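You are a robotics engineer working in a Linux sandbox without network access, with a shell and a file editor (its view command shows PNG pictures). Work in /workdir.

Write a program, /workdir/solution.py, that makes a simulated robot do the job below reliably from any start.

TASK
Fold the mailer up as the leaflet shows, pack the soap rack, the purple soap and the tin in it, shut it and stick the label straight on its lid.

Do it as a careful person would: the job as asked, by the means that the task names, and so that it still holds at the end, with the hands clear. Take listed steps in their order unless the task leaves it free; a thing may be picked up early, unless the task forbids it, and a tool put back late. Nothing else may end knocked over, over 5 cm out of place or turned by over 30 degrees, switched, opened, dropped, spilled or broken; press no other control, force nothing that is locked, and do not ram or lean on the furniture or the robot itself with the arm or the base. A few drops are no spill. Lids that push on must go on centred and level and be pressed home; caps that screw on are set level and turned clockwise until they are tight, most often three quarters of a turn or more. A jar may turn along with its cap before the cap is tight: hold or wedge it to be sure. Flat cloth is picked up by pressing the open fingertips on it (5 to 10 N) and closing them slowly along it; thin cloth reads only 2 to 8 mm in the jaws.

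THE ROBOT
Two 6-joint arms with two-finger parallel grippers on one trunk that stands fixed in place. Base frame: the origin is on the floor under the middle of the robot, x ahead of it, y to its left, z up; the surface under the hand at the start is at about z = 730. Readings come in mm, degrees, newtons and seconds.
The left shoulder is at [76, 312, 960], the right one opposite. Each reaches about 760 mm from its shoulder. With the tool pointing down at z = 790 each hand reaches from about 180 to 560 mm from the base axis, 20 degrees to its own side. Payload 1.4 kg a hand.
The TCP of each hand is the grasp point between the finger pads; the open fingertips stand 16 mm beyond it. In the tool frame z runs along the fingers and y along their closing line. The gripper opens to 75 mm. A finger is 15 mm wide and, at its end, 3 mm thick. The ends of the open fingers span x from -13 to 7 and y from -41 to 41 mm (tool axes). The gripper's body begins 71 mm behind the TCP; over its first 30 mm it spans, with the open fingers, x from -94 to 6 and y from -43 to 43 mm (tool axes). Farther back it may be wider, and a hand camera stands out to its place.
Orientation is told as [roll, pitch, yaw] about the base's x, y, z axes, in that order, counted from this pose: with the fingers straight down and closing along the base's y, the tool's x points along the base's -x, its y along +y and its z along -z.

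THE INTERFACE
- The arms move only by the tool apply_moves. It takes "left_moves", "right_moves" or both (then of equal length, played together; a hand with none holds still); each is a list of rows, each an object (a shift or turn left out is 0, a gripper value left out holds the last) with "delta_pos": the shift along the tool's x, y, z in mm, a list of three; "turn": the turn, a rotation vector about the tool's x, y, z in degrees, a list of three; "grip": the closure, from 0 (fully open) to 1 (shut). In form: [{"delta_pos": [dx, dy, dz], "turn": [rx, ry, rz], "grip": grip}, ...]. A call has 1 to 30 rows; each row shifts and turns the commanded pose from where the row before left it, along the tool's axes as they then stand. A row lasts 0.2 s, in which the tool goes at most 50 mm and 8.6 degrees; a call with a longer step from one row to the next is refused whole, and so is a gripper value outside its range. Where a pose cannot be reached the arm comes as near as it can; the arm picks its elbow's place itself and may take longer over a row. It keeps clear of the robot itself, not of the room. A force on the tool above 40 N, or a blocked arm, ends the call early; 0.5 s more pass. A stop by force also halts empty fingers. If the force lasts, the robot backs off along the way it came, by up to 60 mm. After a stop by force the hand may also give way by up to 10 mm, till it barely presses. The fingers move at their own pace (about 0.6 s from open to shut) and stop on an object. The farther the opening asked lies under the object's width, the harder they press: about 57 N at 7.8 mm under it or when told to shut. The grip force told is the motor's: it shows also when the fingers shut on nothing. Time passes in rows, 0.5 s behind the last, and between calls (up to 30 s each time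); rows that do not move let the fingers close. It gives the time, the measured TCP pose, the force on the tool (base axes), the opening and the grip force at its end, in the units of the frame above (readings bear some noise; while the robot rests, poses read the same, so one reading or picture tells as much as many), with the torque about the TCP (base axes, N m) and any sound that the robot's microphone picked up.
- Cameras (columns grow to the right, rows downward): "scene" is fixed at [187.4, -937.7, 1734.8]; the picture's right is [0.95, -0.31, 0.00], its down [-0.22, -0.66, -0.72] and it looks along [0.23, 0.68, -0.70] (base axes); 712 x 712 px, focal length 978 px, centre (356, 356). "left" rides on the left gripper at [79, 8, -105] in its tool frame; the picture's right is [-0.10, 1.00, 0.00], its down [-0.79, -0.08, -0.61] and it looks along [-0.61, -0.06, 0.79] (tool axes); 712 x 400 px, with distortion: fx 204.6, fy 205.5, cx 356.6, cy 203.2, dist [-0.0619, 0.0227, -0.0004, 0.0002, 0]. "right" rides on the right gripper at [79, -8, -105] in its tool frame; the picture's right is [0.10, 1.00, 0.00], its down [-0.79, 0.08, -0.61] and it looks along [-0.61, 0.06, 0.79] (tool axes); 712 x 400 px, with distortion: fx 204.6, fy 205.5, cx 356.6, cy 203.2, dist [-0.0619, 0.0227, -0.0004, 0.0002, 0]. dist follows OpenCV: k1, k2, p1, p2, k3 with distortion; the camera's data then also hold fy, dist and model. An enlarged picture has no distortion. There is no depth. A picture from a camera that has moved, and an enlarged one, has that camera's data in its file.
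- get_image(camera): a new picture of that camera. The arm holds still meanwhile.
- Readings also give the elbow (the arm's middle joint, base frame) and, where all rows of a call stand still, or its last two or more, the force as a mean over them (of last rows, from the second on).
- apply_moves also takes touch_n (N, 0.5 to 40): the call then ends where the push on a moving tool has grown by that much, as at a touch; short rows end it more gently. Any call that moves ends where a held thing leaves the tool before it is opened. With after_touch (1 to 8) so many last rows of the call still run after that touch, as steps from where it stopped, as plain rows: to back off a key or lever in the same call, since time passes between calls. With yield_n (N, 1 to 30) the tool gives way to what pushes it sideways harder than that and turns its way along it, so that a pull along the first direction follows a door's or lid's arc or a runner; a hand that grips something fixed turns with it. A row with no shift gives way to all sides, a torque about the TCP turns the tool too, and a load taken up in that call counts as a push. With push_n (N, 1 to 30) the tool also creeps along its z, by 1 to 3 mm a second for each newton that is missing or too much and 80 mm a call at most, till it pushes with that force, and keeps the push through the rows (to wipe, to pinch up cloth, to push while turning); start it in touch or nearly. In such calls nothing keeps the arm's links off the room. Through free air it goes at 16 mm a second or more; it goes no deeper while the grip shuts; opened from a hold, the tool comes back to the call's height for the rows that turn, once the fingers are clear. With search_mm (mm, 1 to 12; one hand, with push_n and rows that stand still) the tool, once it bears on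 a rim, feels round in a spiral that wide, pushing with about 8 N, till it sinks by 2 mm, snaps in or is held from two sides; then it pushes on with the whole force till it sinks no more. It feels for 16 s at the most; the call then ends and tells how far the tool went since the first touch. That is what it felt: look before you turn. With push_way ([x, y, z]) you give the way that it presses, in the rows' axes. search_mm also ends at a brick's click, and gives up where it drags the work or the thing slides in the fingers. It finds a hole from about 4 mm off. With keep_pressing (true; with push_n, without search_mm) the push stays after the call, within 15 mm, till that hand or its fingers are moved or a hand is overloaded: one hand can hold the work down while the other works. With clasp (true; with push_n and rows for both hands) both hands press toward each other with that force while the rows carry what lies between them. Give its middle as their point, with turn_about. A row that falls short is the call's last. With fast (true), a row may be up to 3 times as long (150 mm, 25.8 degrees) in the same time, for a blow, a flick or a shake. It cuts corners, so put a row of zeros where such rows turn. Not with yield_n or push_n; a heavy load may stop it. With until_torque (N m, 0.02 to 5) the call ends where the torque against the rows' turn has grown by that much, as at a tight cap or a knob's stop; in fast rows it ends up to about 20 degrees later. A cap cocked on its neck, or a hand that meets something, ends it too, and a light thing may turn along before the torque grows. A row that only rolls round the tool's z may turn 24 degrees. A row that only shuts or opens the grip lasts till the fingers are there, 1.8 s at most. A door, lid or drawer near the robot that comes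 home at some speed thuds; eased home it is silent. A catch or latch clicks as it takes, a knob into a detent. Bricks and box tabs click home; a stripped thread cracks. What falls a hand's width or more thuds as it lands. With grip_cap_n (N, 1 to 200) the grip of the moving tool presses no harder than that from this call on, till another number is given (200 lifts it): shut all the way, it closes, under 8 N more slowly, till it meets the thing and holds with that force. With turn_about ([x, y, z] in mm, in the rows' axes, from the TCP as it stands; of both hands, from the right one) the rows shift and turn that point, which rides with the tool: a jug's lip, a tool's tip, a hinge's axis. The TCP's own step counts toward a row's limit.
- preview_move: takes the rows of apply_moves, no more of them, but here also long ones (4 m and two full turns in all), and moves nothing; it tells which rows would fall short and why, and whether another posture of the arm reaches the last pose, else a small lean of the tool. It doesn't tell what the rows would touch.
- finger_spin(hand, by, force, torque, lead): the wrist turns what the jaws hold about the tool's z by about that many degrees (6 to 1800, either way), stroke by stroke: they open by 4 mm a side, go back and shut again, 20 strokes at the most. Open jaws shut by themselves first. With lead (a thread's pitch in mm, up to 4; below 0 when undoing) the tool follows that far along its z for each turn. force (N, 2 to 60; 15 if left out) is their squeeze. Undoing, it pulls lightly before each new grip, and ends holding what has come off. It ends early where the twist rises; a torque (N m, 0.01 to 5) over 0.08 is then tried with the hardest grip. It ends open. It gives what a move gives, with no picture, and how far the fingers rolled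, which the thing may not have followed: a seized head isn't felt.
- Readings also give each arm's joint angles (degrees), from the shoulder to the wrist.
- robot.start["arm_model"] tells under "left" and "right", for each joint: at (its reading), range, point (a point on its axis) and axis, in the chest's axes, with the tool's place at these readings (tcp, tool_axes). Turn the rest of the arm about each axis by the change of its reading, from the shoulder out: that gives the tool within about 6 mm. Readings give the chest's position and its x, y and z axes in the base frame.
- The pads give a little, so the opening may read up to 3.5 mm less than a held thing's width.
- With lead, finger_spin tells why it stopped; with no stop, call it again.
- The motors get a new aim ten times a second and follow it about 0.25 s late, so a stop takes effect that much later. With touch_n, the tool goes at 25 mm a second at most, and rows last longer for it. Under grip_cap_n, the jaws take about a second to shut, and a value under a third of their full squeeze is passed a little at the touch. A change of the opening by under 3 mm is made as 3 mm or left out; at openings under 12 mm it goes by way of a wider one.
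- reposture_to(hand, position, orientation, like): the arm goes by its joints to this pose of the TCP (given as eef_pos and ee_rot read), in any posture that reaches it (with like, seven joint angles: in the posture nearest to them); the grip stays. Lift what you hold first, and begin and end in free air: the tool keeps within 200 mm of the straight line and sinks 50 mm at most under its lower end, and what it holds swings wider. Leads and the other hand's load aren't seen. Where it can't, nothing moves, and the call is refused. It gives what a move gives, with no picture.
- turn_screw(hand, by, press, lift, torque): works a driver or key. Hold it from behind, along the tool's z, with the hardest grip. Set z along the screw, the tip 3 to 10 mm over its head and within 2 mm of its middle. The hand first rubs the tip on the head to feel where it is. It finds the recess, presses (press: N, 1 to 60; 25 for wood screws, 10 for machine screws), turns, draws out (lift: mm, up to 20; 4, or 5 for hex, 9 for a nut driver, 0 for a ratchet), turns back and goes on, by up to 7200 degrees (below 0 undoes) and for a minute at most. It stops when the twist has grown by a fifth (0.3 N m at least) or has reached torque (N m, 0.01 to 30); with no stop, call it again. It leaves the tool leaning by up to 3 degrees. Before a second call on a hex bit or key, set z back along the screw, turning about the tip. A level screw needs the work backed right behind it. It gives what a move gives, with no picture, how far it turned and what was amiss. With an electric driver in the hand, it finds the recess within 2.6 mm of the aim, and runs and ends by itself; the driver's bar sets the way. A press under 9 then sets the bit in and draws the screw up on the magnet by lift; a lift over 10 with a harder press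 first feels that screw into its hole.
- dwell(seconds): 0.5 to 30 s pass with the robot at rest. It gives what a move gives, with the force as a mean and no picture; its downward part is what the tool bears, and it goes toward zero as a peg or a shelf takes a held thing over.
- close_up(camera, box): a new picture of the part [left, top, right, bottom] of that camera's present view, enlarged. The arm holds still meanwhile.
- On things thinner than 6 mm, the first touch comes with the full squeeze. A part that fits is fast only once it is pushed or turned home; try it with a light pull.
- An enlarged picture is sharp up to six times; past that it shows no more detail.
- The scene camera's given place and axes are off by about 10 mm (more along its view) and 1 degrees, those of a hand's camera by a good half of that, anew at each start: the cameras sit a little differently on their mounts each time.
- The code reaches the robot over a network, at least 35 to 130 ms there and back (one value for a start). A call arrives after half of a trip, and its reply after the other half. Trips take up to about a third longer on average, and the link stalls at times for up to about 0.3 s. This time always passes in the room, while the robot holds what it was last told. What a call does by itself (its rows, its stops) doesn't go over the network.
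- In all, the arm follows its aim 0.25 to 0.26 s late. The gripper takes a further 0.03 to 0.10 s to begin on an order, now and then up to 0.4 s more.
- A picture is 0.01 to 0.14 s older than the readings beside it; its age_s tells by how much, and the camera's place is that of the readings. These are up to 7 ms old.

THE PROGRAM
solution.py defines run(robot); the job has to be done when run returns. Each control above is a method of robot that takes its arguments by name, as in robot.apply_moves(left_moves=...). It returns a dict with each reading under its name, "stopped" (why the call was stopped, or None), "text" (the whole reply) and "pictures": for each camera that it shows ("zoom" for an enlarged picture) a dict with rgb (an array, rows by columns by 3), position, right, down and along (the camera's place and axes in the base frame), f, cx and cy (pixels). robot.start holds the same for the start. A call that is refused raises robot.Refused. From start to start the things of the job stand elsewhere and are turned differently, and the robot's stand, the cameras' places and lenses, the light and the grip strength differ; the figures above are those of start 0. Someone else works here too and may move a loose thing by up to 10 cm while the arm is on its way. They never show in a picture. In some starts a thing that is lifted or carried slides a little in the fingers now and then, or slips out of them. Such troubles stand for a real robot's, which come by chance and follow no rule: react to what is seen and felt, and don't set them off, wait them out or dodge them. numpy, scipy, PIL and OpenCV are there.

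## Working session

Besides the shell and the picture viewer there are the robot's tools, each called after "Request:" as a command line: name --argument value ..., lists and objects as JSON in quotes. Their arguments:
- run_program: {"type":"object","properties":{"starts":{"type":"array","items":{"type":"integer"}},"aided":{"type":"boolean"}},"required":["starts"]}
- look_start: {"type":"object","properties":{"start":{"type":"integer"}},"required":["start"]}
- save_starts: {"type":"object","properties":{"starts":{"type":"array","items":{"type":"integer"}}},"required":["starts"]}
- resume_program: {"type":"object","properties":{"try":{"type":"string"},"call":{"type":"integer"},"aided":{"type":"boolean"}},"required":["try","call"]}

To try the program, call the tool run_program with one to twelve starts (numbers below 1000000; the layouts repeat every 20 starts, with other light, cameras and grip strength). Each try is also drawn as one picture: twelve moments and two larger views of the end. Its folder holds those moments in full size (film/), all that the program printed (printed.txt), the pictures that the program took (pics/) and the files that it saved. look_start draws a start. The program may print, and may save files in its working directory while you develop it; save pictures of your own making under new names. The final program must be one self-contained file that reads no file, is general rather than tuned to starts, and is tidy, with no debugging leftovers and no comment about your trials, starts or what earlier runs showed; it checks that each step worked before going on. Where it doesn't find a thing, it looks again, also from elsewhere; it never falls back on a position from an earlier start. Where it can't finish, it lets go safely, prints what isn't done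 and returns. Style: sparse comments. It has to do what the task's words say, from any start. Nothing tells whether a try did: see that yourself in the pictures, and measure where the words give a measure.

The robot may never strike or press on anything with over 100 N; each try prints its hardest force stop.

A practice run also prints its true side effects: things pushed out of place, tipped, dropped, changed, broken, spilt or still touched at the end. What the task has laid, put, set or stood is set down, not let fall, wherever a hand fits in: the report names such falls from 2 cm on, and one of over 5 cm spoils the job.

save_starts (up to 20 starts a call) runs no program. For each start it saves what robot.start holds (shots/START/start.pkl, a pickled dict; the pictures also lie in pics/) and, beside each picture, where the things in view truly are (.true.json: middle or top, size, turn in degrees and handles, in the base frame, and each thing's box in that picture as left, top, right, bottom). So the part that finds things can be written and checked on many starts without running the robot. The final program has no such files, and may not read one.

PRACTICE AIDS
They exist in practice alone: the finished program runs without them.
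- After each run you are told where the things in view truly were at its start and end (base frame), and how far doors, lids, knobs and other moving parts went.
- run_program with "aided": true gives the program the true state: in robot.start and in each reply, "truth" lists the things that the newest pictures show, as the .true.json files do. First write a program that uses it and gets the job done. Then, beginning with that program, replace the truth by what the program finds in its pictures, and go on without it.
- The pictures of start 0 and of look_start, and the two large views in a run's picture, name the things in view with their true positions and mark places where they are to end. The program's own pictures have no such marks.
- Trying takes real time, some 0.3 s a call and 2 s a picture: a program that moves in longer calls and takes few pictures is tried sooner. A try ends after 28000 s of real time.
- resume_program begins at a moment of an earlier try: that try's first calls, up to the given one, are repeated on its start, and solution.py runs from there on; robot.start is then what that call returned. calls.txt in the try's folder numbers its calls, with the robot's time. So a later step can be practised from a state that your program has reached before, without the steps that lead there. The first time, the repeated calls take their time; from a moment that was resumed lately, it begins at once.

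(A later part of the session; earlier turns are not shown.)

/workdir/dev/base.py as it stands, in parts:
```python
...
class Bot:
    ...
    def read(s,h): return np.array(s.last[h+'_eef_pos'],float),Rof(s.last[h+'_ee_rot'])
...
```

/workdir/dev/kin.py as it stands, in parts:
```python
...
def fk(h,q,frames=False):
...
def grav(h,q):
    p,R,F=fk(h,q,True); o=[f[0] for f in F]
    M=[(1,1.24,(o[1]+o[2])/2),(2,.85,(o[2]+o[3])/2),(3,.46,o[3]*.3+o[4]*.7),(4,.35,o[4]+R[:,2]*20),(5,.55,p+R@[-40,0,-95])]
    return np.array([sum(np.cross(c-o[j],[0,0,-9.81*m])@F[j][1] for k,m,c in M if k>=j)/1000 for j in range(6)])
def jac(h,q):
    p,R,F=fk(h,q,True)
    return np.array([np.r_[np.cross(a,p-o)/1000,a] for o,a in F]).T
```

```bash
mkdir -p /workdir/src && cd /workdir && cat > src/a_core.py <<'E'
"""Folds a roll-end mailer, packs it, shuts it and labels it. Units: mm, degrees, newtons.

The mailer's frame has X toward the lid, Y to the left and its origin on the table under the middle of the base.
"""
from typing import NamedTuple

import cv2
import numpy as np
from scipy.ndimage import map_coordinates
from scipy.optimize import least_squares
from scipy.spatial.transform import Rotation

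TABLE = 730.0
SIDE = {'left': 1, 'right': -1}
OTHER = {'left': 'right', 'right': 'left'}
DOWN = np.diag([-1.0, 1.0, -1.0])
ZERO = np.zeros(3)


class Setback(Exception):
    """A step went wrong and may be tried again."""


class Unfinished(Exception):
    """The job cannot go on."""


def rot(*vector):
    return cv2.Rodrigues(np.radians(np.array(vector, float)))[0]


def rotvec(R):
    return Rotation.from_matrix(R).as_rotvec(degrees=True)


def yaw_of(R):
    return np.degrees(np.arctan2(R[1, 0] - R[0, 1], R[0, 0] + R[1, 1]))


def up(z):
    return np.array([0.0, 0.0, z])


def tool(yaw=0, lean=0, toward=0):
    """Fingers down, turned by yaw, then leaned so that they point toward the given heading."""
    a = np.radians(toward)
    return rot(lean * np.sin(a), -lean * np.cos(a), 0) @ rot(0, 0, yaw) @ DOWN


class Aim(NamedTuple):
    """A TCP pose, with the jaws' opening and the force to exert there."""
    p: np.ndarray
    R: np.ndarray
    jaws: float = 0.0
    push: np.ndarray = ZERO

    @property
    def tip(self):
        return self.p + 16 * self.R[:, 2]

    def moved(self, shift):
        return self._replace(p=self.p + shift, push=ZERO)

    def back(self, distance):
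        return self.moved(-distance * self.R[:, 2])

    def opened(self, jaws):
        return self._replace(jaws=jaws)

    def pushing(self, force):
        return self._replace(push=np.array(force, float))

    def turned(self, M, about):
        return Aim(about + M @ (self.p - about), M @ self.R, self.jaws)


def tip_at(point, R, jaws=0.0):
    return Aim(np.array(point, float) - 16 * R[:, 2], R, jaws)


# ---------------------------------------------------------------- arms

LIMITS = np.array([[-148, 173], [-88, 118], [2, 175], [-88, 88], [2, 178], [-118, 118]], float)
UPPER, FORE, KINK, WRIST = 264.0, np.hypot(245, 60), np.degrees(np.arctan2(60, 245)), 74.1
HAND = np.array([44.0, 0.0, 166.2])
STIFFNESS = np.array([80, 80, 80, 10, 10, 10.0])  # N m per radian
FLEX = np.array([0, 0.06, 0.12, 0.6, 0.4, 0])     # degrees per N m that the motors don't read
DROOP = np.array([0, 0.013, 0.1, 0, 0.7, 0])      # degrees per N m that the motors fall short


def chain(hand, q):
    """TCP place and axes, and each joint's point and axis."""
    s = SIDE[hand]
    p, R, joints = np.array([60.0, 300 * s, 960]), np.eye(3), []
    links = [((0, 0, 0), (0, 0, -s), q[0]), ((20, 0, 0), (0, 1, 0), q[1]), ((0, 0, UPPER), (0, 1, 0), q[2]),
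             ((-60, 0, 245), (0, 1, 0), q[3]), ((0, 0, WRIST), (-s, 0, 0), q[4] - 90), ((0, 0, 0), (0, 0, -s), q[5])]
    for shift, axis, angle in links:
        p = p + R @ shift
        joints.append((p, R @ axis))
        R = R @ rot(*np.multiply(axis, angle))
    return p + R @ HAND, R, joints


def forward(hand, q):
    return Aim(*chain(hand, q)[:2])


def inverse(hand, aim):
    """Joint angles for a pose, and how far they are from their limits."""
    s = SIDE[hand]
    w = aim.p - aim.R @ HAND - [60, 300 * s, 960]
    azimuth = np.degrees(np.arctan2(w[1], w[0]))
    M = rot(0, 0, -azimuth) @ aim.R
    pitch = np.degrees(np.arctan2(M[0, 2], M[2, 2])) % 360
    sway = np.degrees(np.arcsin(np.clip(-M[1, 2], -1, 1)))
    spin = yaw_of((rot(0, pitch, 0) @ rot(sway, 0, 0)).T @ M)
    r = np.hypot(w[0], w[1]) - 20 - WRIST * np.sin(np.radians(pitch))
    z = w[2] - WRIST * np.cos(np.radians(pitch))
    bend = np.arccos(np.clip((r * r + z * z - UPPER ** 2 - FORE ** 2) / (2 * UPPER * FORE), -1, 1))
    shoulder = np.degrees(np.arctan2(r, z) - np.arctan2(FORE * np.sin(bend), UPPER + FORE * np.cos(bend)))
    elbow = np.degrees(bend) + KINK
    q = np.array([-s * azimuth, shoulder, elbow, pitch - shoulder - elbow, 90 - s * sway, -s * spin])
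    return q, min((q - LIMITS[:, 0]).min(), (LIMITS[:, 1] - q).min(), UPPER + FORE - np.hypot(r, z))


def torques(hand, q, push=ZERO):
    """Joint torques from the arm's weight, and those that a push with the fingertips takes."""
    p, R, joints = chain(hand, q)
    o, axes = (np.array(x) for x in zip(*joints))
    masses = [(1.24, (o[1] + o[2]) / 2), (0.85, (o[2] + o[3]) / 2), (0.46, 0.3 * o[3] + 0.7 * o[4]),
              (0.35, o[4] + 20 * R[:, 2]), (0.55, p + R @ [-40, 0, -95])]

    def moment(point, force):
        return (np.cross(point - o, force) * axes).sum(1) / 1000

    weight = sum(moment(c, up(-9.81 * m)) * (np.arange(6) <= k + 1) for k, (m, c) in enumerate(masses))
    return weight, moment(p + 16 * R[:, 2], push)


class Arm:
    """Turns true poses into commands, allowing for joint offsets, sag, friction and softness."""

    def __init__(self, hand, reply):
        self.hand = hand
        self.errors = np.zeros(12)  # joint offsets, then shift and turn of the camera's mount
        self.update(reply)
        self.goal = self.pose.opened(self.width if self.width > 12 else 0)
        self.sync()

    def update(self, reply):
        R = Rotation.from_euler('xyz', reply[self.hand + '_ee_rot'], degrees=True).as_matrix() @ DOWN
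        self.read = Aim(np.array(reply[self.hand + '_eef_pos'], float), R)
        self.q = inverse(self.hand, self.read)[0]
        self.flexed = self.q + FLEX * torques(self.hand, self.q)[0]
        self.width = reply[self.hand + '_width']

    def sync(self):
        self.command, self.goal = self.read, self.pose.opened(self.goal.jaws)
        self.last_q, self.bias, self.drive = self.q, np.zeros(6), np.zeros(6)

    @property
    def pose(self):
        return forward(self.hand, self.flexed + self.errors[:6])

    @property
    def miss(self):
        pose = self.pose
        return max(np.linalg.norm(pose.p - self.goal.p), np.linalg.norm(rotvec(pose.R @ self.goal.R.T)))

    def motors(self, aim):
        q = inverse(self.hand, aim)[0]
        return q - self.errors[:6] - FLEX * torques(self.hand, q)[0]

    def correct(self, gain):
        cap = np.array([4, 4, 3, 12, 12, 8.0])
        self.bias = np.clip(self.bias + gain * (self.motors(self.goal) - self.q), -cap, cap)

    def path(self, aims, step, turn, by_joints):
        def rows_between(a, b):
            return max(np.linalg.norm(b.p - a.p) / step, np.linalg.norm(rotvec(a.R.T @ b.R)) / turn)

        out = []
        for a, b in zip([self.goal, *aims], aims):
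            if by_joints:
                q0, q1 = inverse(self.hand, a)[0], inverse(self.hand, b)[0]
                poses = [forward(self.hand, q) for q in np.linspace(q0, q1, 21)]
                n = 1 + int(20 * max(map(rows_between, poses, poses[1:])))
                out += [forward(self.hand, q).opened(b.jaws) for q in np.linspace(q0, q1, n + 1)[1:]]
            else:
                n = max(1, int(np.ceil(max(rows_between(a, b), np.linalg.norm(b.push - a.push) / 4) - 1e-6)))
                v = rotvec(a.R.T @ b.R)
                out += [Aim(a.p + (b.p - a.p) * t, a.R @ rot(*v * t), b.jaws, a.push + (b.push - a.push) * t)
                        for t in np.arange(1, n + 1) / n]
        if min(inverse(self.hand, aim)[1] for aim in out) < -12:
            raise Setback(f'out of the {self.hand} arm\'s reach')
        return out

    def row(self, aim):
        q = self.motors(aim)
        weight, load = torques(self.hand, q, aim.push)
        q = q + np.degrees(load / STIFFNESS) + self.bias
        self.drive = np.clip(self.drive + (q - self.last_q) / 0.06, -1, 1)
        self.last_q, self.goal = q, aim
        friction = np.array([0.25, 0.155 * abs(weight[1]), 0.95, 0.95, 0.75, 0.77])
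        q = np.clip(q + self.drive * friction - DROOP * weight, LIMITS[:, 0] + 0.3, LIMITS[:, 1] - 0.3)
        q[2] = max(q[2], KINK + 5)
        old, new = self.command, forward(self.hand, q)
        shift, turn = old.R.T @ (new.p - old.p), rotvec(old.R.T @ new.R)
        scale = 1 / max(1, np.linalg.norm(shift) / 49, np.linalg.norm(turn) / 8.5)
        shift, turn = shift * scale, turn * scale
        self.command = Aim(old.p + old.R @ shift, old.R @ rot(*turn))
        return {'delta_pos': shift.tolist(), 'turn': turn.tolist(), 'grip': float(np.clip(1 - aim.jaws / 75, 0, 1))}


class Rig:
    """Both arms, moved together."""

    def __init__(self, robot):
        self.robot = robot
        self.arms = {hand: Arm(hand, robot.start) for hand in SIDE}
        self.clicks = 0

    def note(self, reply):
        for arm in self.arms.values():
            arm.update(reply)
        self.clicks += 'click' in reply['text']
        return reply['stopped'] or ('out of reach' if 'out of reach' in reply['text'] else None)

    def wait(self, seconds):
        self.note(self.robot.dwell(seconds=seconds))

    def move(self, hand, *aims, **how):
        self.go({hand: aims}, **how)

    def go(self, ways, step=25, turn=6, hold=1, gain=None, settle=0, chunk=30, by_joints=False, **options):
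        """Play the aims. With a gain, what each call of `chunk` rows misses is made up in the next."""
        paths = {hand: self.arms[hand].path(aims, step, turn, by_joints) for hand, aims in ways.items()}
        arms = [self.arms[hand] for hand in ways]
        if gain is None:
            for arm in arms:
                arm.bias = np.zeros(6)
        n = max(map(len, paths.values())) + hold
        paths = {hand: path + path[-1:] * (n - len(path)) for hand, path in paths.items()}
        i = stops = 0
        while i < n + settle:
            part = {hand: path[i:i + chunk] or path[-1:] for hand, path in paths.items()}
            rows = {hand + '_moves': [self.arms[hand].row(aim) for aim in aims] for hand, aims in part.items()}
            why = self.note(self.robot.apply_moves(**rows, **options))
            if why:
                stops += 1
                if 'held' not in why or stops > 3:
                    for arm in self.arms.values():
                        arm.sync()
                    raise Setback(why)
                if i < n:
                    i += int(np.argmin(sum(np.linalg.norm([aim.p for aim in aims] - self.arms[hand].pose.p, axis=1)
                                           for hand, aims in part.items())))
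                for hand, arm in self.arms.items():
                    arm.command = arm.read
                    paths.setdefault(hand, [arm.goal] * n)
                continue
            i = min(i + chunk, n) if i < n else i + 1
            if gain is None:
                continue
            if i >= n and all(arm.miss < 1.5 for arm in arms):
                break
            for arm in arms:
                arm.correct(gain)


EXACT = dict(gain=0.8, settle=2)


# ---------------------------------------------------------------- the mailer

class Panel(NamedTuple):
    parent: str
    hinge: tuple
    axis: tuple
    shape: list
    thick: float = 2.8


def mailer_panels():
    def mirrored(half):
        return half + [(x, -y) for x, y in half[::-1]]

    panels = {
        'base': Panel('', (), (), mirrored([(-45.5, 83.2), (45.5, 83.2)])),
        'front': Panel('base', (-45.5, 0), (0, 1), mirrored([(-114.3, 80), (-45.5, 80)])),
        'back': Panel('base', (45.5, 0), (0, -1), mirrored([(45.5, 80), (114.5, 80)])),
        'lid': Panel('back', (114.5, 0), (0, -1), mirrored([(114.5, 72), (202.5, 72)])),
        'flap': Panel('lid', (202.5, 0), (0, -1),
                      mirrored([(202.5, 67.3), (244, 67.3), (252, 65.6), (259, 61), (264, 54), (265.7, 45.3)]))}
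    ear = [(49.3, 80), (49.3, 116.5), (53.5, 120.8), (97, 120.8), (112, 95), (112.6, 80)]
    inner = [(-42.8, 159), (-40, 225), (-10, 225), (-8, 228.5), (8, 228.5), (10, 225), (40, 225), (42.8, 159)]
    wing = [(117.7, 72), (119, 84), (122.3, 93), (127, 102), (138.6, 116.5), (154.5, 131.3), (175, 131.3), (195.5, 72)]
    for side, s in SIDE.items():
        for name, parent, shape in (
                ('front ear', 'front', [(-x, y) for x, y in ear]), ('back ear', 'back', ear), ('wing', 'lid', wing),
                ('outer', 'base', [(-47, 83.2), (-47, 152.3), (47, 152.3), (47, 83.2)]),
                ('top', side + ' outer', [(-42.8, 152.3), (-42.8, 159), (42.8, 159), (42.8, 152.3)]),
                ('inner', side + ' top', inner)):
            panels[f'{side} {name}'] = Panel(parent, (0, s * shape[0][1]), (s, 0), [(x, s * y) for x, y in shape])
    return panels


MAILER = mailer_panels()
POSE = ('x', 'y', 'z', 'roll', 'pitch', 'yaw')


def placing(state):
    x, y, z, roll, pitch, yaw = (state.get(key, 0) for key in POSE)
    return rot(0, 0, yaw) @ rot(0, pitch, 0) @ rot(roll, 0, 0), np.array([x, y, z], float)


def frames(state, panels=MAILER):
    """Axes and origin of each panel's mid-plane; the state holds the pose and the angle of each crease."""
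    R, p = placing(state)
    out = {}
    for name, panel in panels.items():
        if panel.parent:
            Rp, pp = out[panel.parent]
            M, hinge = rot(*np.multiply([*panel.axis, 0], state.get(name, 0))), np.array([*panel.hinge, 0.0])
            out[name] = Rp @ M, pp + Rp @ (hinge - M @ hinge)
        else:
            out[name] = R, p + R[:, 2] * panel.thick / 2
    return out


def on(frame, x, y, z=0):
    return frame[1] + frame[0] @ [x, y, z]


def inside(points, shape):
    a = np.array(shape, float)
    b = np.roll(a, -1, 0)
    x, y = points[:, :1], points[:, 1:2]
    rise = np.where(a[:, 1] == b[:, 1], 1e-9, b[:, 1] - a[:, 1])
    return (((a[:, 1] > y) != (b[:, 1] > y)) & (x < a[:, 0] + (y - a[:, 1]) * (b[:, 0] - a[:, 0]) / rise)).sum(1) % 2 == 1


def finger_cloud():
    """Points on the shut fingers, in tool axes, from the fingertip."""
    z, edge, half = np.array([(-66, -95, 27), (-51, -95, 25), (-44, -70, 21.5), (-31, -50, 15.5), (-22, -41, 12),
                              (-12, -31, 8), (5, -14.5, 4.5), (15.5, -4, 2.2)]).T
    return np.array([(x, s * np.interp(h, z, half), h - 16) for h in np.arange(15.5, -66, -1.5) for s in (-1, 1)
                     for x in np.linspace(np.interp(h, z, edge), 7.5, 6)])


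FINGERS = finger_cloud()


def pinch(F, name, x, y, heading, flip):
    """Holds a panel by its faces at (x, y), the fingers pointing along `heading` in the flat blank."""
    along, normal = rot(0, 0, heading)[:, 0], up(flip)
    return Aim(on(F[name], x, y), F[name][0] @ np.c_[np.cross(normal, along), normal, along])


def behind(F, name, x, y, R, whole):
    """The shut fingers, their tip over (x, y), just touching a panel's outer face: with their ends, or whole."""
    Q = FINGERS @ R.T @ F[name][0] + [x, y, 0]
    touching = inside(Q, MAILER[name].shape) if whole else FINGERS[:, 2] > -8
    return tip_at(on(F[name], x, y, -1.4 - Q[touching, 2].max(initial=0)), R)


def bent_by(F, name, points):
    """By how much the points turn an ear or wing on from where it stands; None if they miss it."""
    panel = MAILER[name]
    s, y0 = panel.axis[0], panel.hinge[1]
    Q = (points - F[name][1]) @ F[name][0]
    out = s * (Q[:, 1] - y0)
    r = np.hypot(out, Q[:, 2])
    angle = np.degrees(np.arctan2(Q[:, 2], out) + 1.4 / r)
    hit = inside(np.c_[Q[:, 0], y0 + s * r], panel.shape) & (np.abs(angle) < 70) & (r > 8)
    return angle[hit].max() if hit.any() else None


E
python3 - <<'E'
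exec(open('/workdir/dev/ld.py').read())
old=dict(fk=fk,ik=ik,grav=grav,jac=jac)
N={}; exec(open('/workdir/src/a_core.py').read(),N)
q=np.array([20,30,100,20,70,40.])
for h in SIDE:
    p,R=fk(h,q); a=N['forward'](h,q); F=np.array([1,2,3.]); J=jac(h,q)
    print(np.abs(p-a.p).max(),np.abs(R-a.R).max(),N['inverse'](h,a),np.abs(grav(h,q)-N['torques'](h,q)[0]).max(),np.abs(J[:3].T@F+J[3:].T@np.cross(R[:,2]*.016,F)-N['torques'](h,q,F)[1]).max())
E
grep -n "^left\|^right\|sag\|STOP\|SOUND" runs/038_start1/printed.txt runs/039_start1/printed.txt runs/04[1-5]_start1/printed.txt | cut -c1-170
```

```text
1.1368683772161603e-13 2.220446049250313e-16 (array([ 20.,  30., 100.,  20.,  70.,  40.]), np.float64(67.99999999999999)) 8.881784197001252e-16 2.220446049250313e-16
1.1368683772161603e-13 2.220446049250313e-16 (array([ 20.,  30., 100.,  20.,  70.,  40.]), np.float64(67.99999999999999)) 8.881784197001252e-16 6.661338147750939e-16
runs/038_start1/printed.txt:3:left [159.9 107.2  -1.4] [-0.13 -0.99 -0.  ] 2.0
runs/038_start1/printed.txt:4:sag [ -2.  -0. -16.]
runs/038_start1/printed.txt:5:right [-100.3  -45.4   -1.7] [ 0.84  0.54 -0.02] 2.3
runs/038_start1/printed.txt:12:right [-99.5 -47.   -0.2] [ 0.85  0.53 -0.  ] 2.3
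runs/039_start1/printed.txt:1:right [-98.6 -47.4   0.5] [0.85 0.52 0.  ] 2.3
runs/039_start1/printed.txt:17:SOUND 179 heard: click
runs/039_start1/printed.txt:18:STOP stopped in row 5 (left hand): the held thing left the tool; 
runs/039_start1/printed.txt:23:STOP stopped in row 2 (left hand): the force on the tool passed i
runs/041_start1/printed.txt:1:right [-98.8 -46.8   0.3] [0.85 0.53 0.  ] 2.3
runs/041_start1/printed.txt:14:left [-101.4   42.1   -2.1] [ 0.71 -0.71 -0.  ] 2.6
runs/042_start1/printed.txt:1:left [-98.4  44.9  -2.7] [ 0.72 -0.7   0.01] 2.6
runs/042_start1/printed.txt:13:SOUND 319 heard: click
runs/042_start1/printed.txt:14:STOP stopped in row 5 (right hand): the held thing left the tool;
runs/042_start1/printed.txt:19:STOP stopped in row 2 (right hand): the force on the tool passed 
runs/043_start1/printed.txt:1:left [-98.4  45.7  -2.3] [ 0.7  -0.71  0.  ] 2.6
runs/043_start1/printed.txt:6:right [246.5 -41.   -1.6] [-0.71  0.71  0.  ] 2.0
runs/043_start1/printed.txt:8:right [249.1 -44.4   0.4] [-0.71  0.7  -0.01] 2.0
runs/044_start1/printed.txt:1:left [-97.6  43.6  -2.4] [ 0.7  -0.72 -0.01] 2.6
runs/045_start1/printed.txt:1:left [-97.6  43.6  -2.4] [ 0.7  -0.72 -0.01] 2.6
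```

```bash
cd /workdir && ls && ls src dev && cat src/a_core.py
```

```text
dev
mk.sh
pics
runs
shots
solution.py
src
start0
v
dev:
base.py
box.py
c1.py
c2.py
cal.pkl
col.py
com.py
e1.py
e10.py
e11.py
e12.py
e13.py
e14.py
e15.py
e16.py
e17.py
e18.py
e19.py
e2.py
e20.py
e21.py
e22.py
e23.py
e24.py
e25.py
e26.py
e27.py
e28.py
e29.py
e3.py
e30.py
e31.py
e32.py
e33.py
e34.py
e35.py
e36.py
e37.py
e38.py
e39.py
e4.py
e40.py
e41.py
e42.py
e43.py
e44.py
e45.py
e5.py
e6.py
e7.py
e8.py
e9.py
eng.py
geo.py
kin.py
ld.py
mont.py
opt2.py
poses.npy
rect.py
seq.py
t.py
t2.py
t3.py
t4.py
vis0.py

src:
a_core.py
"""Folds a roll-end mailer, packs it, shuts it and labels it. Units: mm, degrees, newtons.

The mailer's frame has X toward the lid, Y to the left and its origin on the table under the middle of the base.
"""
from typing import NamedTuple

import cv2
import numpy as np
from scipy.ndimage import map_coordinates
from scipy.optimize import least_squares
from scipy.spatial.transform import Rotation

TABLE = 730.0
SIDE = {'left': 1, 'right': -1}
OTHER = {'left': 'right', 'right': 'left'}
DOWN = np.diag([-1.0, 1.0, -1.0])
ZERO = np.zeros(3)


class Setback(Exception):
    """A step went wrong and may be tried again."""


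class Unfinished(Exception):
    """The job cannot go on."""


def rot(*vector):
    return cv2.Rodrigues(np.radians(np.array(vector, float)))[0]


def rotvec(R):
    return Rotation.from_matrix(R).as_rotvec(degrees=True)


def yaw_of(R):
    return np.degrees(np.arctan2(R[1, 0] - R[0, 1], R[0, 0] + R[1, 1]))


def up(z):
    return np.array([0.0, 0.0, z])


def tool(yaw=0, lean=0, toward=0):
    """Fingers down, turned by yaw, then leaned so that they point toward the given heading."""
    a = np.radians(toward)
    return rot(lean * np.sin(a), -lean * np.cos(a), 0) @ rot(0, 0, yaw) @ DOWN


class Aim(NamedTuple):
    """A TCP pose, with the jaws' opening and the force to exert there."""
    p: np.ndarray
    R: np.ndarray
    jaws: float = 0.0
    push: np.ndarray = ZERO

    @property
    def tip(self):
        return self.p + 16 * self.R[:, 2]

    def moved(self, shift):
        return self._replace(p=self.p + shift, push=ZERO)

    def back(self, distance):
        return self.moved(-distance * self.R[:, 2])

    def opened(self, jaws):
        return self._replace(jaws=jaws)

    def pushing(self, force):
        return self._replace(push=np.array(force, float))

    def turned(self, M, about):
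        return Aim(about + M @ (self.p - about), M @ self.R, self.jaws)


def tip_at(point, R, jaws=0.0):
    return Aim(np.array(point, float) - 16 * R[:, 2], R, jaws)


# ---------------------------------------------------------------- arms

LIMITS = np.array([[-148, 173], [-88, 118], [2, 175], [-88, 88], [2, 178], [-118, 118]], float)
UPPER, FORE, KINK, WRIST = 264.0, np.hypot(245, 60), np.degrees(np.arctan2(60, 245)), 74.1
HAND = np.array([44.0, 0.0, 166.2])
STIFFNESS = np.array([80, 80, 80, 10, 10, 10.0])  # N m per radian
FLEX = np.array([0, 0.06, 0.12, 0.6, 0.4, 0])     # degrees per N m that the motors don't read
DROOP = np.array([0, 0.013, 0.1, 0, 0.7, 0])      # degrees per N m that the motors fall short


def chain(hand, q):
    """TCP place and axes, and each joint's point and axis."""
    s = SIDE[hand]
    p, R, joints = np.array([60.0, 300 * s, 960]), np.eye(3), []
    links = [((0, 0, 0), (0, 0, -s), q[0]), ((20, 0, 0), (0, 1, 0), q[1]), ((0, 0, UPPER), (0, 1, 0), q[2]),
             ((-60, 0, 245), (0, 1, 0), q[3]), ((0, 0, WRIST), (-s, 0, 0), q[4] - 90), ((0, 0, 0), (0, 0, -s), q[5])]
    for shift, axis, angle in links:
        p = p + R @ shift
        joints.append((p, R @ axis))
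        R = R @ rot(*np.multiply(axis, angle))
    return p + R @ HAND, R, joints


def forward(hand, q):
    return Aim(*chain(hand, q)[:2])


def inverse(hand, aim):
    """Joint angles for a pose, and how far they are from their limits."""
    s = SIDE[hand]
    w = aim.p - aim.R @ HAND - [60, 300 * s, 960]
    azimuth = np.degrees(np.arctan2(w[1], w[0]))
    M = rot(0, 0, -azimuth) @ aim.R
    pitch = np.degrees(np.arctan2(M[0, 2], M[2, 2])) % 360
    sway = np.degrees(np.arcsin(np.clip(-M[1, 2], -1, 1)))
    spin = yaw_of((rot(0, pitch, 0) @ rot(sway, 0, 0)).T @ M)
    r = np.hypot(w[0], w[1]) - 20 - WRIST * np.sin(np.radians(pitch))
    z = w[2] - WRIST * np.cos(np.radians(pitch))
    bend = np.arccos(np.clip((r * r + z * z - UPPER ** 2 - FORE ** 2) / (2 * UPPER * FORE), -1, 1))
    shoulder = np.degrees(np.arctan2(r, z) - np.arctan2(FORE * np.sin(bend), UPPER + FORE * np.cos(bend)))
    elbow = np.degrees(bend) + KINK
    q = np.array([-s * azimuth, shoulder, elbow, pitch - shoulder - elbow, 90 - s * sway, -s * spin])
    return q, min((q - LIMITS[:, 0]).min(), (LIMITS[:, 1] - q).min(), UPPER + FORE - np.hypot(r, z))


def torques(hand, q, push=ZERO):
    """Joint torques from the arm's weight, and those that a push with the fingertips takes."""
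    p, R, joints = chain(hand, q)
    o, axes = (np.array(x) for x in zip(*joints))
    masses = [(1.24, (o[1] + o[2]) / 2), (0.85, (o[2] + o[3]) / 2), (0.46, 0.3 * o[3] + 0.7 * o[4]),
              (0.35, o[4] + 20 * R[:, 2]), (0.55, p + R @ [-40, 0, -95])]

    def moment(point, force):
        return (np.cross(point - o, force) * axes).sum(1) / 1000

    weight = sum(moment(c, up(-9.81 * m)) * (np.arange(6) <= k + 1) for k, (m, c) in enumerate(masses))
    return weight, moment(p + 16 * R[:, 2], push)


class Arm:
    """Turns true poses into commands, allowing for joint offsets, sag, friction and softness."""

    def __init__(self, hand, reply):
        self.hand = hand
        self.errors = np.zeros(12)  # joint offsets, then shift and turn of the camera's mount
        self.update(reply)
        self.goal = self.pose.opened(self.width if self.width > 12 else 0)
        self.sync()

    def update(self, reply):
        R = Rotation.from_euler('xyz', reply[self.hand + '_ee_rot'], degrees=True).as_matrix() @ DOWN
        self.read = Aim(np.array(reply[self.hand + '_eef_pos'], float), R)
        self.q = inverse(self.hand, self.read)[0]
        self.flexed = self.q + FLEX * torques(self.hand, self.q)[0]
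        self.width = reply[self.hand + '_width']

    def sync(self):
        self.command, self.goal = self.read, self.pose.opened(self.goal.jaws)
        self.last_q, self.bias, self.drive = self.q, np.zeros(6), np.zeros(6)

    @property
    def pose(self):
        return forward(self.hand, self.flexed + self.errors[:6])

    @property
    def miss(self):
        pose = self.pose
        return max(np.linalg.norm(pose.p - self.goal.p), np.linalg.norm(rotvec(pose.R @ self.goal.R.T)))

    def motors(self, aim):
        q = inverse(self.hand, aim)[0]
        return q - self.errors[:6] - FLEX * torques(self.hand, q)[0]

    def correct(self, gain):
        cap = np.array([4, 4, 3, 12, 12, 8.0])
        self.bias = np.clip(self.bias + gain * (self.motors(self.goal) - self.q), -cap, cap)

    def path(self, aims, step, turn, by_joints):
        def rows_between(a, b):
            return max(np.linalg.norm(b.p - a.p) / step, np.linalg.norm(rotvec(a.R.T @ b.R)) / turn)

        out = []
        for a, b in zip([self.goal, *aims], aims):
            if by_joints:
                q0, q1 = inverse(self.hand, a)[0], inverse(self.hand, b)[0]
                poses = [forward(self.hand, q) for q in np.linspace(q0, q1, 21)]
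                n = 1 + int(20 * max(map(rows_between, poses, poses[1:])))
                out += [forward(self.hand, q).opened(b.jaws) for q in np.linspace(q0, q1, n + 1)[1:]]
            else:
                n = max(1, int(np.ceil(max(rows_between(a, b), np.linalg.norm(b.push - a.push) / 4) - 1e-6)))
                v = rotvec(a.R.T @ b.R)
                out += [Aim(a.p + (b.p - a.p) * t, a.R @ rot(*v * t), b.jaws, a.push + (b.push - a.push) * t)
                        for t in np.arange(1, n + 1) / n]
        if min(inverse(self.hand, aim)[1] for aim in out) < -12:
            raise Setback(f'out of the {self.hand} arm\'s reach')
        return out

    def row(self, aim):
        q = self.motors(aim)
        weight, load = torques(self.hand, q, aim.push)
        q = q + np.degrees(load / STIFFNESS) + self.bias
        self.drive = np.clip(self.drive + (q - self.last_q) / 0.06, -1, 1)
        self.last_q, self.goal = q, aim
        friction = np.array([0.25, 0.155 * abs(weight[1]), 0.95, 0.95, 0.75, 0.77])
        q = np.clip(q + self.drive * friction - DROOP * weight, LIMITS[:, 0] + 0.3, LIMITS[:, 1] - 0.3)
        q[2] = max(q[2], KINK + 5)
        old, new = self.command, forward(self.hand, q)
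        shift, turn = old.R.T @ (new.p - old.p), rotvec(old.R.T @ new.R)
        scale = 1 / max(1, np.linalg.norm(shift) / 49, np.linalg.norm(turn) / 8.5)
        shift, turn = shift * scale, turn * scale
        self.command = Aim(old.p + old.R @ shift, old.R @ rot(*turn))
        return {'delta_pos': shift.tolist(), 'turn': turn.tolist(), 'grip': float(np.clip(1 - aim.jaws / 75, 0, 1))}


class Rig:
    """Both arms, moved together."""

    def __init__(self, robot):
        self.robot = robot
        self.arms = {hand: Arm(hand, robot.start) for hand in SIDE}
        self.clicks = 0

    def note(self, reply):
        for arm in self.arms.values():
            arm.update(reply)
        self.clicks += 'click' in reply['text']
        return reply['stopped'] or ('out of reach' if 'out of reach' in reply['text'] else None)

    def wait(self, seconds):
        self.note(self.robot.dwell(seconds=seconds))

    def move(self, hand, *aims, **how):
        self.go({hand: aims}, **how)

    def go(self, ways, step=25, turn=6, hold=1, gain=None, settle=0, chunk=30, by_joints=False, **options):
        """Play the aims. With a gain, what each call of `chunk` rows misses is made up in the next."""
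        paths = {hand: self.arms[hand].path(aims, step, turn, by_joints) for hand, aims in ways.items()}
        arms = [self.arms[hand] for hand in ways]
        if gain is None:
            for arm in arms:
                arm.bias = np.zeros(6)
        n = max(map(len, paths.values())) + hold
        paths = {hand: path + path[-1:] * (n - len(path)) for hand, path in paths.items()}
        i = stops = 0
        while i < n + settle:
            part = {hand: path[i:i + chunk] or path[-1:] for hand, path in paths.items()}
            rows = {hand + '_moves': [self.arms[hand].row(aim) for aim in aims] for hand, aims in part.items()}
            why = self.note(self.robot.apply_moves(**rows, **options))
            if why:
                stops += 1
                if 'held' not in why or stops > 3:
                    for arm in self.arms.values():
                        arm.sync()
                    raise Setback(why)
                if i < n:
                    i += int(np.argmin(sum(np.linalg.norm([aim.p for aim in aims] - self.arms[hand].pose.p, axis=1)
                                           for hand, aims in part.items())))
                for hand, arm in self.arms.items():
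                    arm.command = arm.read
                    paths.setdefault(hand, [arm.goal] * n)
                continue
            i = min(i + chunk, n) if i < n else i + 1
            if gain is None:
                continue
            if i >= n and all(arm.miss < 1.5 for arm in arms):
                break
            for arm in arms:
                arm.correct(gain)


EXACT = dict(gain=0.8, settle=2)


# ---------------------------------------------------------------- the mailer

class Panel(NamedTuple):
    parent: str
    hinge: tuple
    axis: tuple
    shape: list
    thick: float = 2.8


def mailer_panels():
    def mirrored(half):
        return half + [(x, -y) for x, y in half[::-1]]

    panels = {
        'base': Panel('', (), (), mirrored([(-45.5, 83.2), (45.5, 83.2)])),
        'front': Panel('base', (-45.5, 0), (0, 1), mirrored([(-114.3, 80), (-45.5, 80)])),
        'back': Panel('base', (45.5, 0), (0, -1), mirrored([(45.5, 80), (114.5, 80)])),
        'lid': Panel('back', (114.5, 0), (0, -1), mirrored([(114.5, 72), (202.5, 72)])),
        'flap': Panel('lid', (202.5, 0), (0, -1),
                      mirrored([(202.5, 67.3), (244, 67.3), (252, 65.6), (259, 61), (264, 54), (265.7, 45.3)]))}
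    ear = [(49.3, 80), (49.3, 116.5), (53.5, 120.8), (97, 120.8), (112, 95), (112.6, 80)]
    inner = [(-42.8, 159), (-40, 225), (-10, 225), (-8, 228.5), (8, 228.5), (10, 225), (40, 225), (42.8, 159)]
    wing = [(117.7, 72), (119, 84), (122.3, 93), (127, 102), (138.6, 116.5), (154.5, 131.3), (175, 131.3), (195.5, 72)]
    for side, s in SIDE.items():
        for name, parent, shape in (
                ('front ear', 'front', [(-x, y) for x, y in ear]), ('back ear', 'back', ear), ('wing', 'lid', wing),
                ('outer', 'base', [(-47, 83.2), (-47, 152.3), (47, 152.3), (47, 83.2)]),
                ('top', side + ' outer', [(-42.8, 152.3), (-42.8, 159), (42.8, 159), (42.8, 152.3)]),
                ('inner', side + ' top', inner)):
            panels[f'{side} {name}'] = Panel(parent, (0, s * shape[0][1]), (s, 0), [(x, s * y) for x, y in shape])
    return panels


MAILER = mailer_panels()
POSE = ('x', 'y', 'z', 'roll', 'pitch', 'yaw')


def placing(state):
    x, y, z, roll, pitch, yaw = (state.get(key, 0) for key in POSE)
    return rot(0, 0, yaw) @ rot(0, pitch, 0) @ rot(roll, 0, 0), np.array([x, y, z], float)


def frames(state, panels=MAILER):
    """Axes and origin of each panel's mid-plane; the state holds the pose and the angle of each crease."""
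    R, p = placing(state)
    out = {}
    for name, panel in panels.items():
        if panel.parent:
            Rp, pp = out[panel.parent]
            M, hinge = rot(*np.multiply([*panel.axis, 0], state.get(name, 0))), np.array([*panel.hinge, 0.0])
            out[name] = Rp @ M, pp + Rp @ (hinge - M @ hinge)
        else:
            out[name] = R, p + R[:, 2] * panel.thick / 2
    return out


def on(frame, x, y, z=0):
    return frame[1] + frame[0] @ [x, y, z]


def inside(points, shape):
    a = np.array(shape, float)
    b = np.roll(a, -1, 0)
    x, y = points[:, :1], points[:, 1:2]
    rise = np.where(a[:, 1] == b[:, 1], 1e-9, b[:, 1] - a[:, 1])
    return (((a[:, 1] > y) != (b[:, 1] > y)) & (x < a[:, 0] + (y - a[:, 1]) * (b[:, 0] - a[:, 0]) / rise)).sum(1) % 2 == 1


def finger_cloud():
    """Points on the shut fingers, in tool axes, from the fingertip."""
    z, edge, half = np.array([(-66, -95, 27), (-51, -95, 25), (-44, -70, 21.5), (-31, -50, 15.5), (-22, -41, 12),
                              (-12, -31, 8), (5, -14.5, 4.5), (15.5, -4, 2.2)]).T
    return np.array([(x, s * np.interp(h, z, half), h - 16) for h in np.arange(15.5, -66, -1.5) for s in (-1, 1)
                     for x in np.linspace(np.interp(h, z, edge), 7.5, 6)])


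FINGERS = finger_cloud()


def pinch(F, name, x, y, heading, flip):
    """Holds a panel by its faces at (x, y), the fingers pointing along `heading` in the flat blank."""
    along, normal = rot(0, 0, heading)[:, 0], up(flip)
    return Aim(on(F[name], x, y), F[name][0] @ np.c_[np.cross(normal, along), normal, along])


def behind(F, name, x, y, R, whole):
    """The shut fingers, their tip over (x, y), just touching a panel's outer face: with their ends, or whole."""
    Q = FINGERS @ R.T @ F[name][0] + [x, y, 0]
    touching = inside(Q, MAILER[name].shape) if whole else FINGERS[:, 2] > -8
    return tip_at(on(F[name], x, y, -1.4 - Q[touching, 2].max(initial=0)), R)


def bent_by(F, name, points):
    """By how much the points turn an ear or wing on from where it stands; None if they miss it."""
    panel = MAILER[name]
    s, y0 = panel.axis[0], panel.hinge[1]
    Q = (points - F[name][1]) @ F[name][0]
    out = s * (Q[:, 1] - y0)
    r = np.hypot(out, Q[:, 2])
    angle = np.degrees(np.arctan2(Q[:, 2], out) + 1.4 / r)
    hit = inside(np.c_[Q[:, 0], y0 + s * r], panel.shape) & (np.abs(angle) < 70) & (r > 8)
    return angle[hit].max() if hit.any() else None
```

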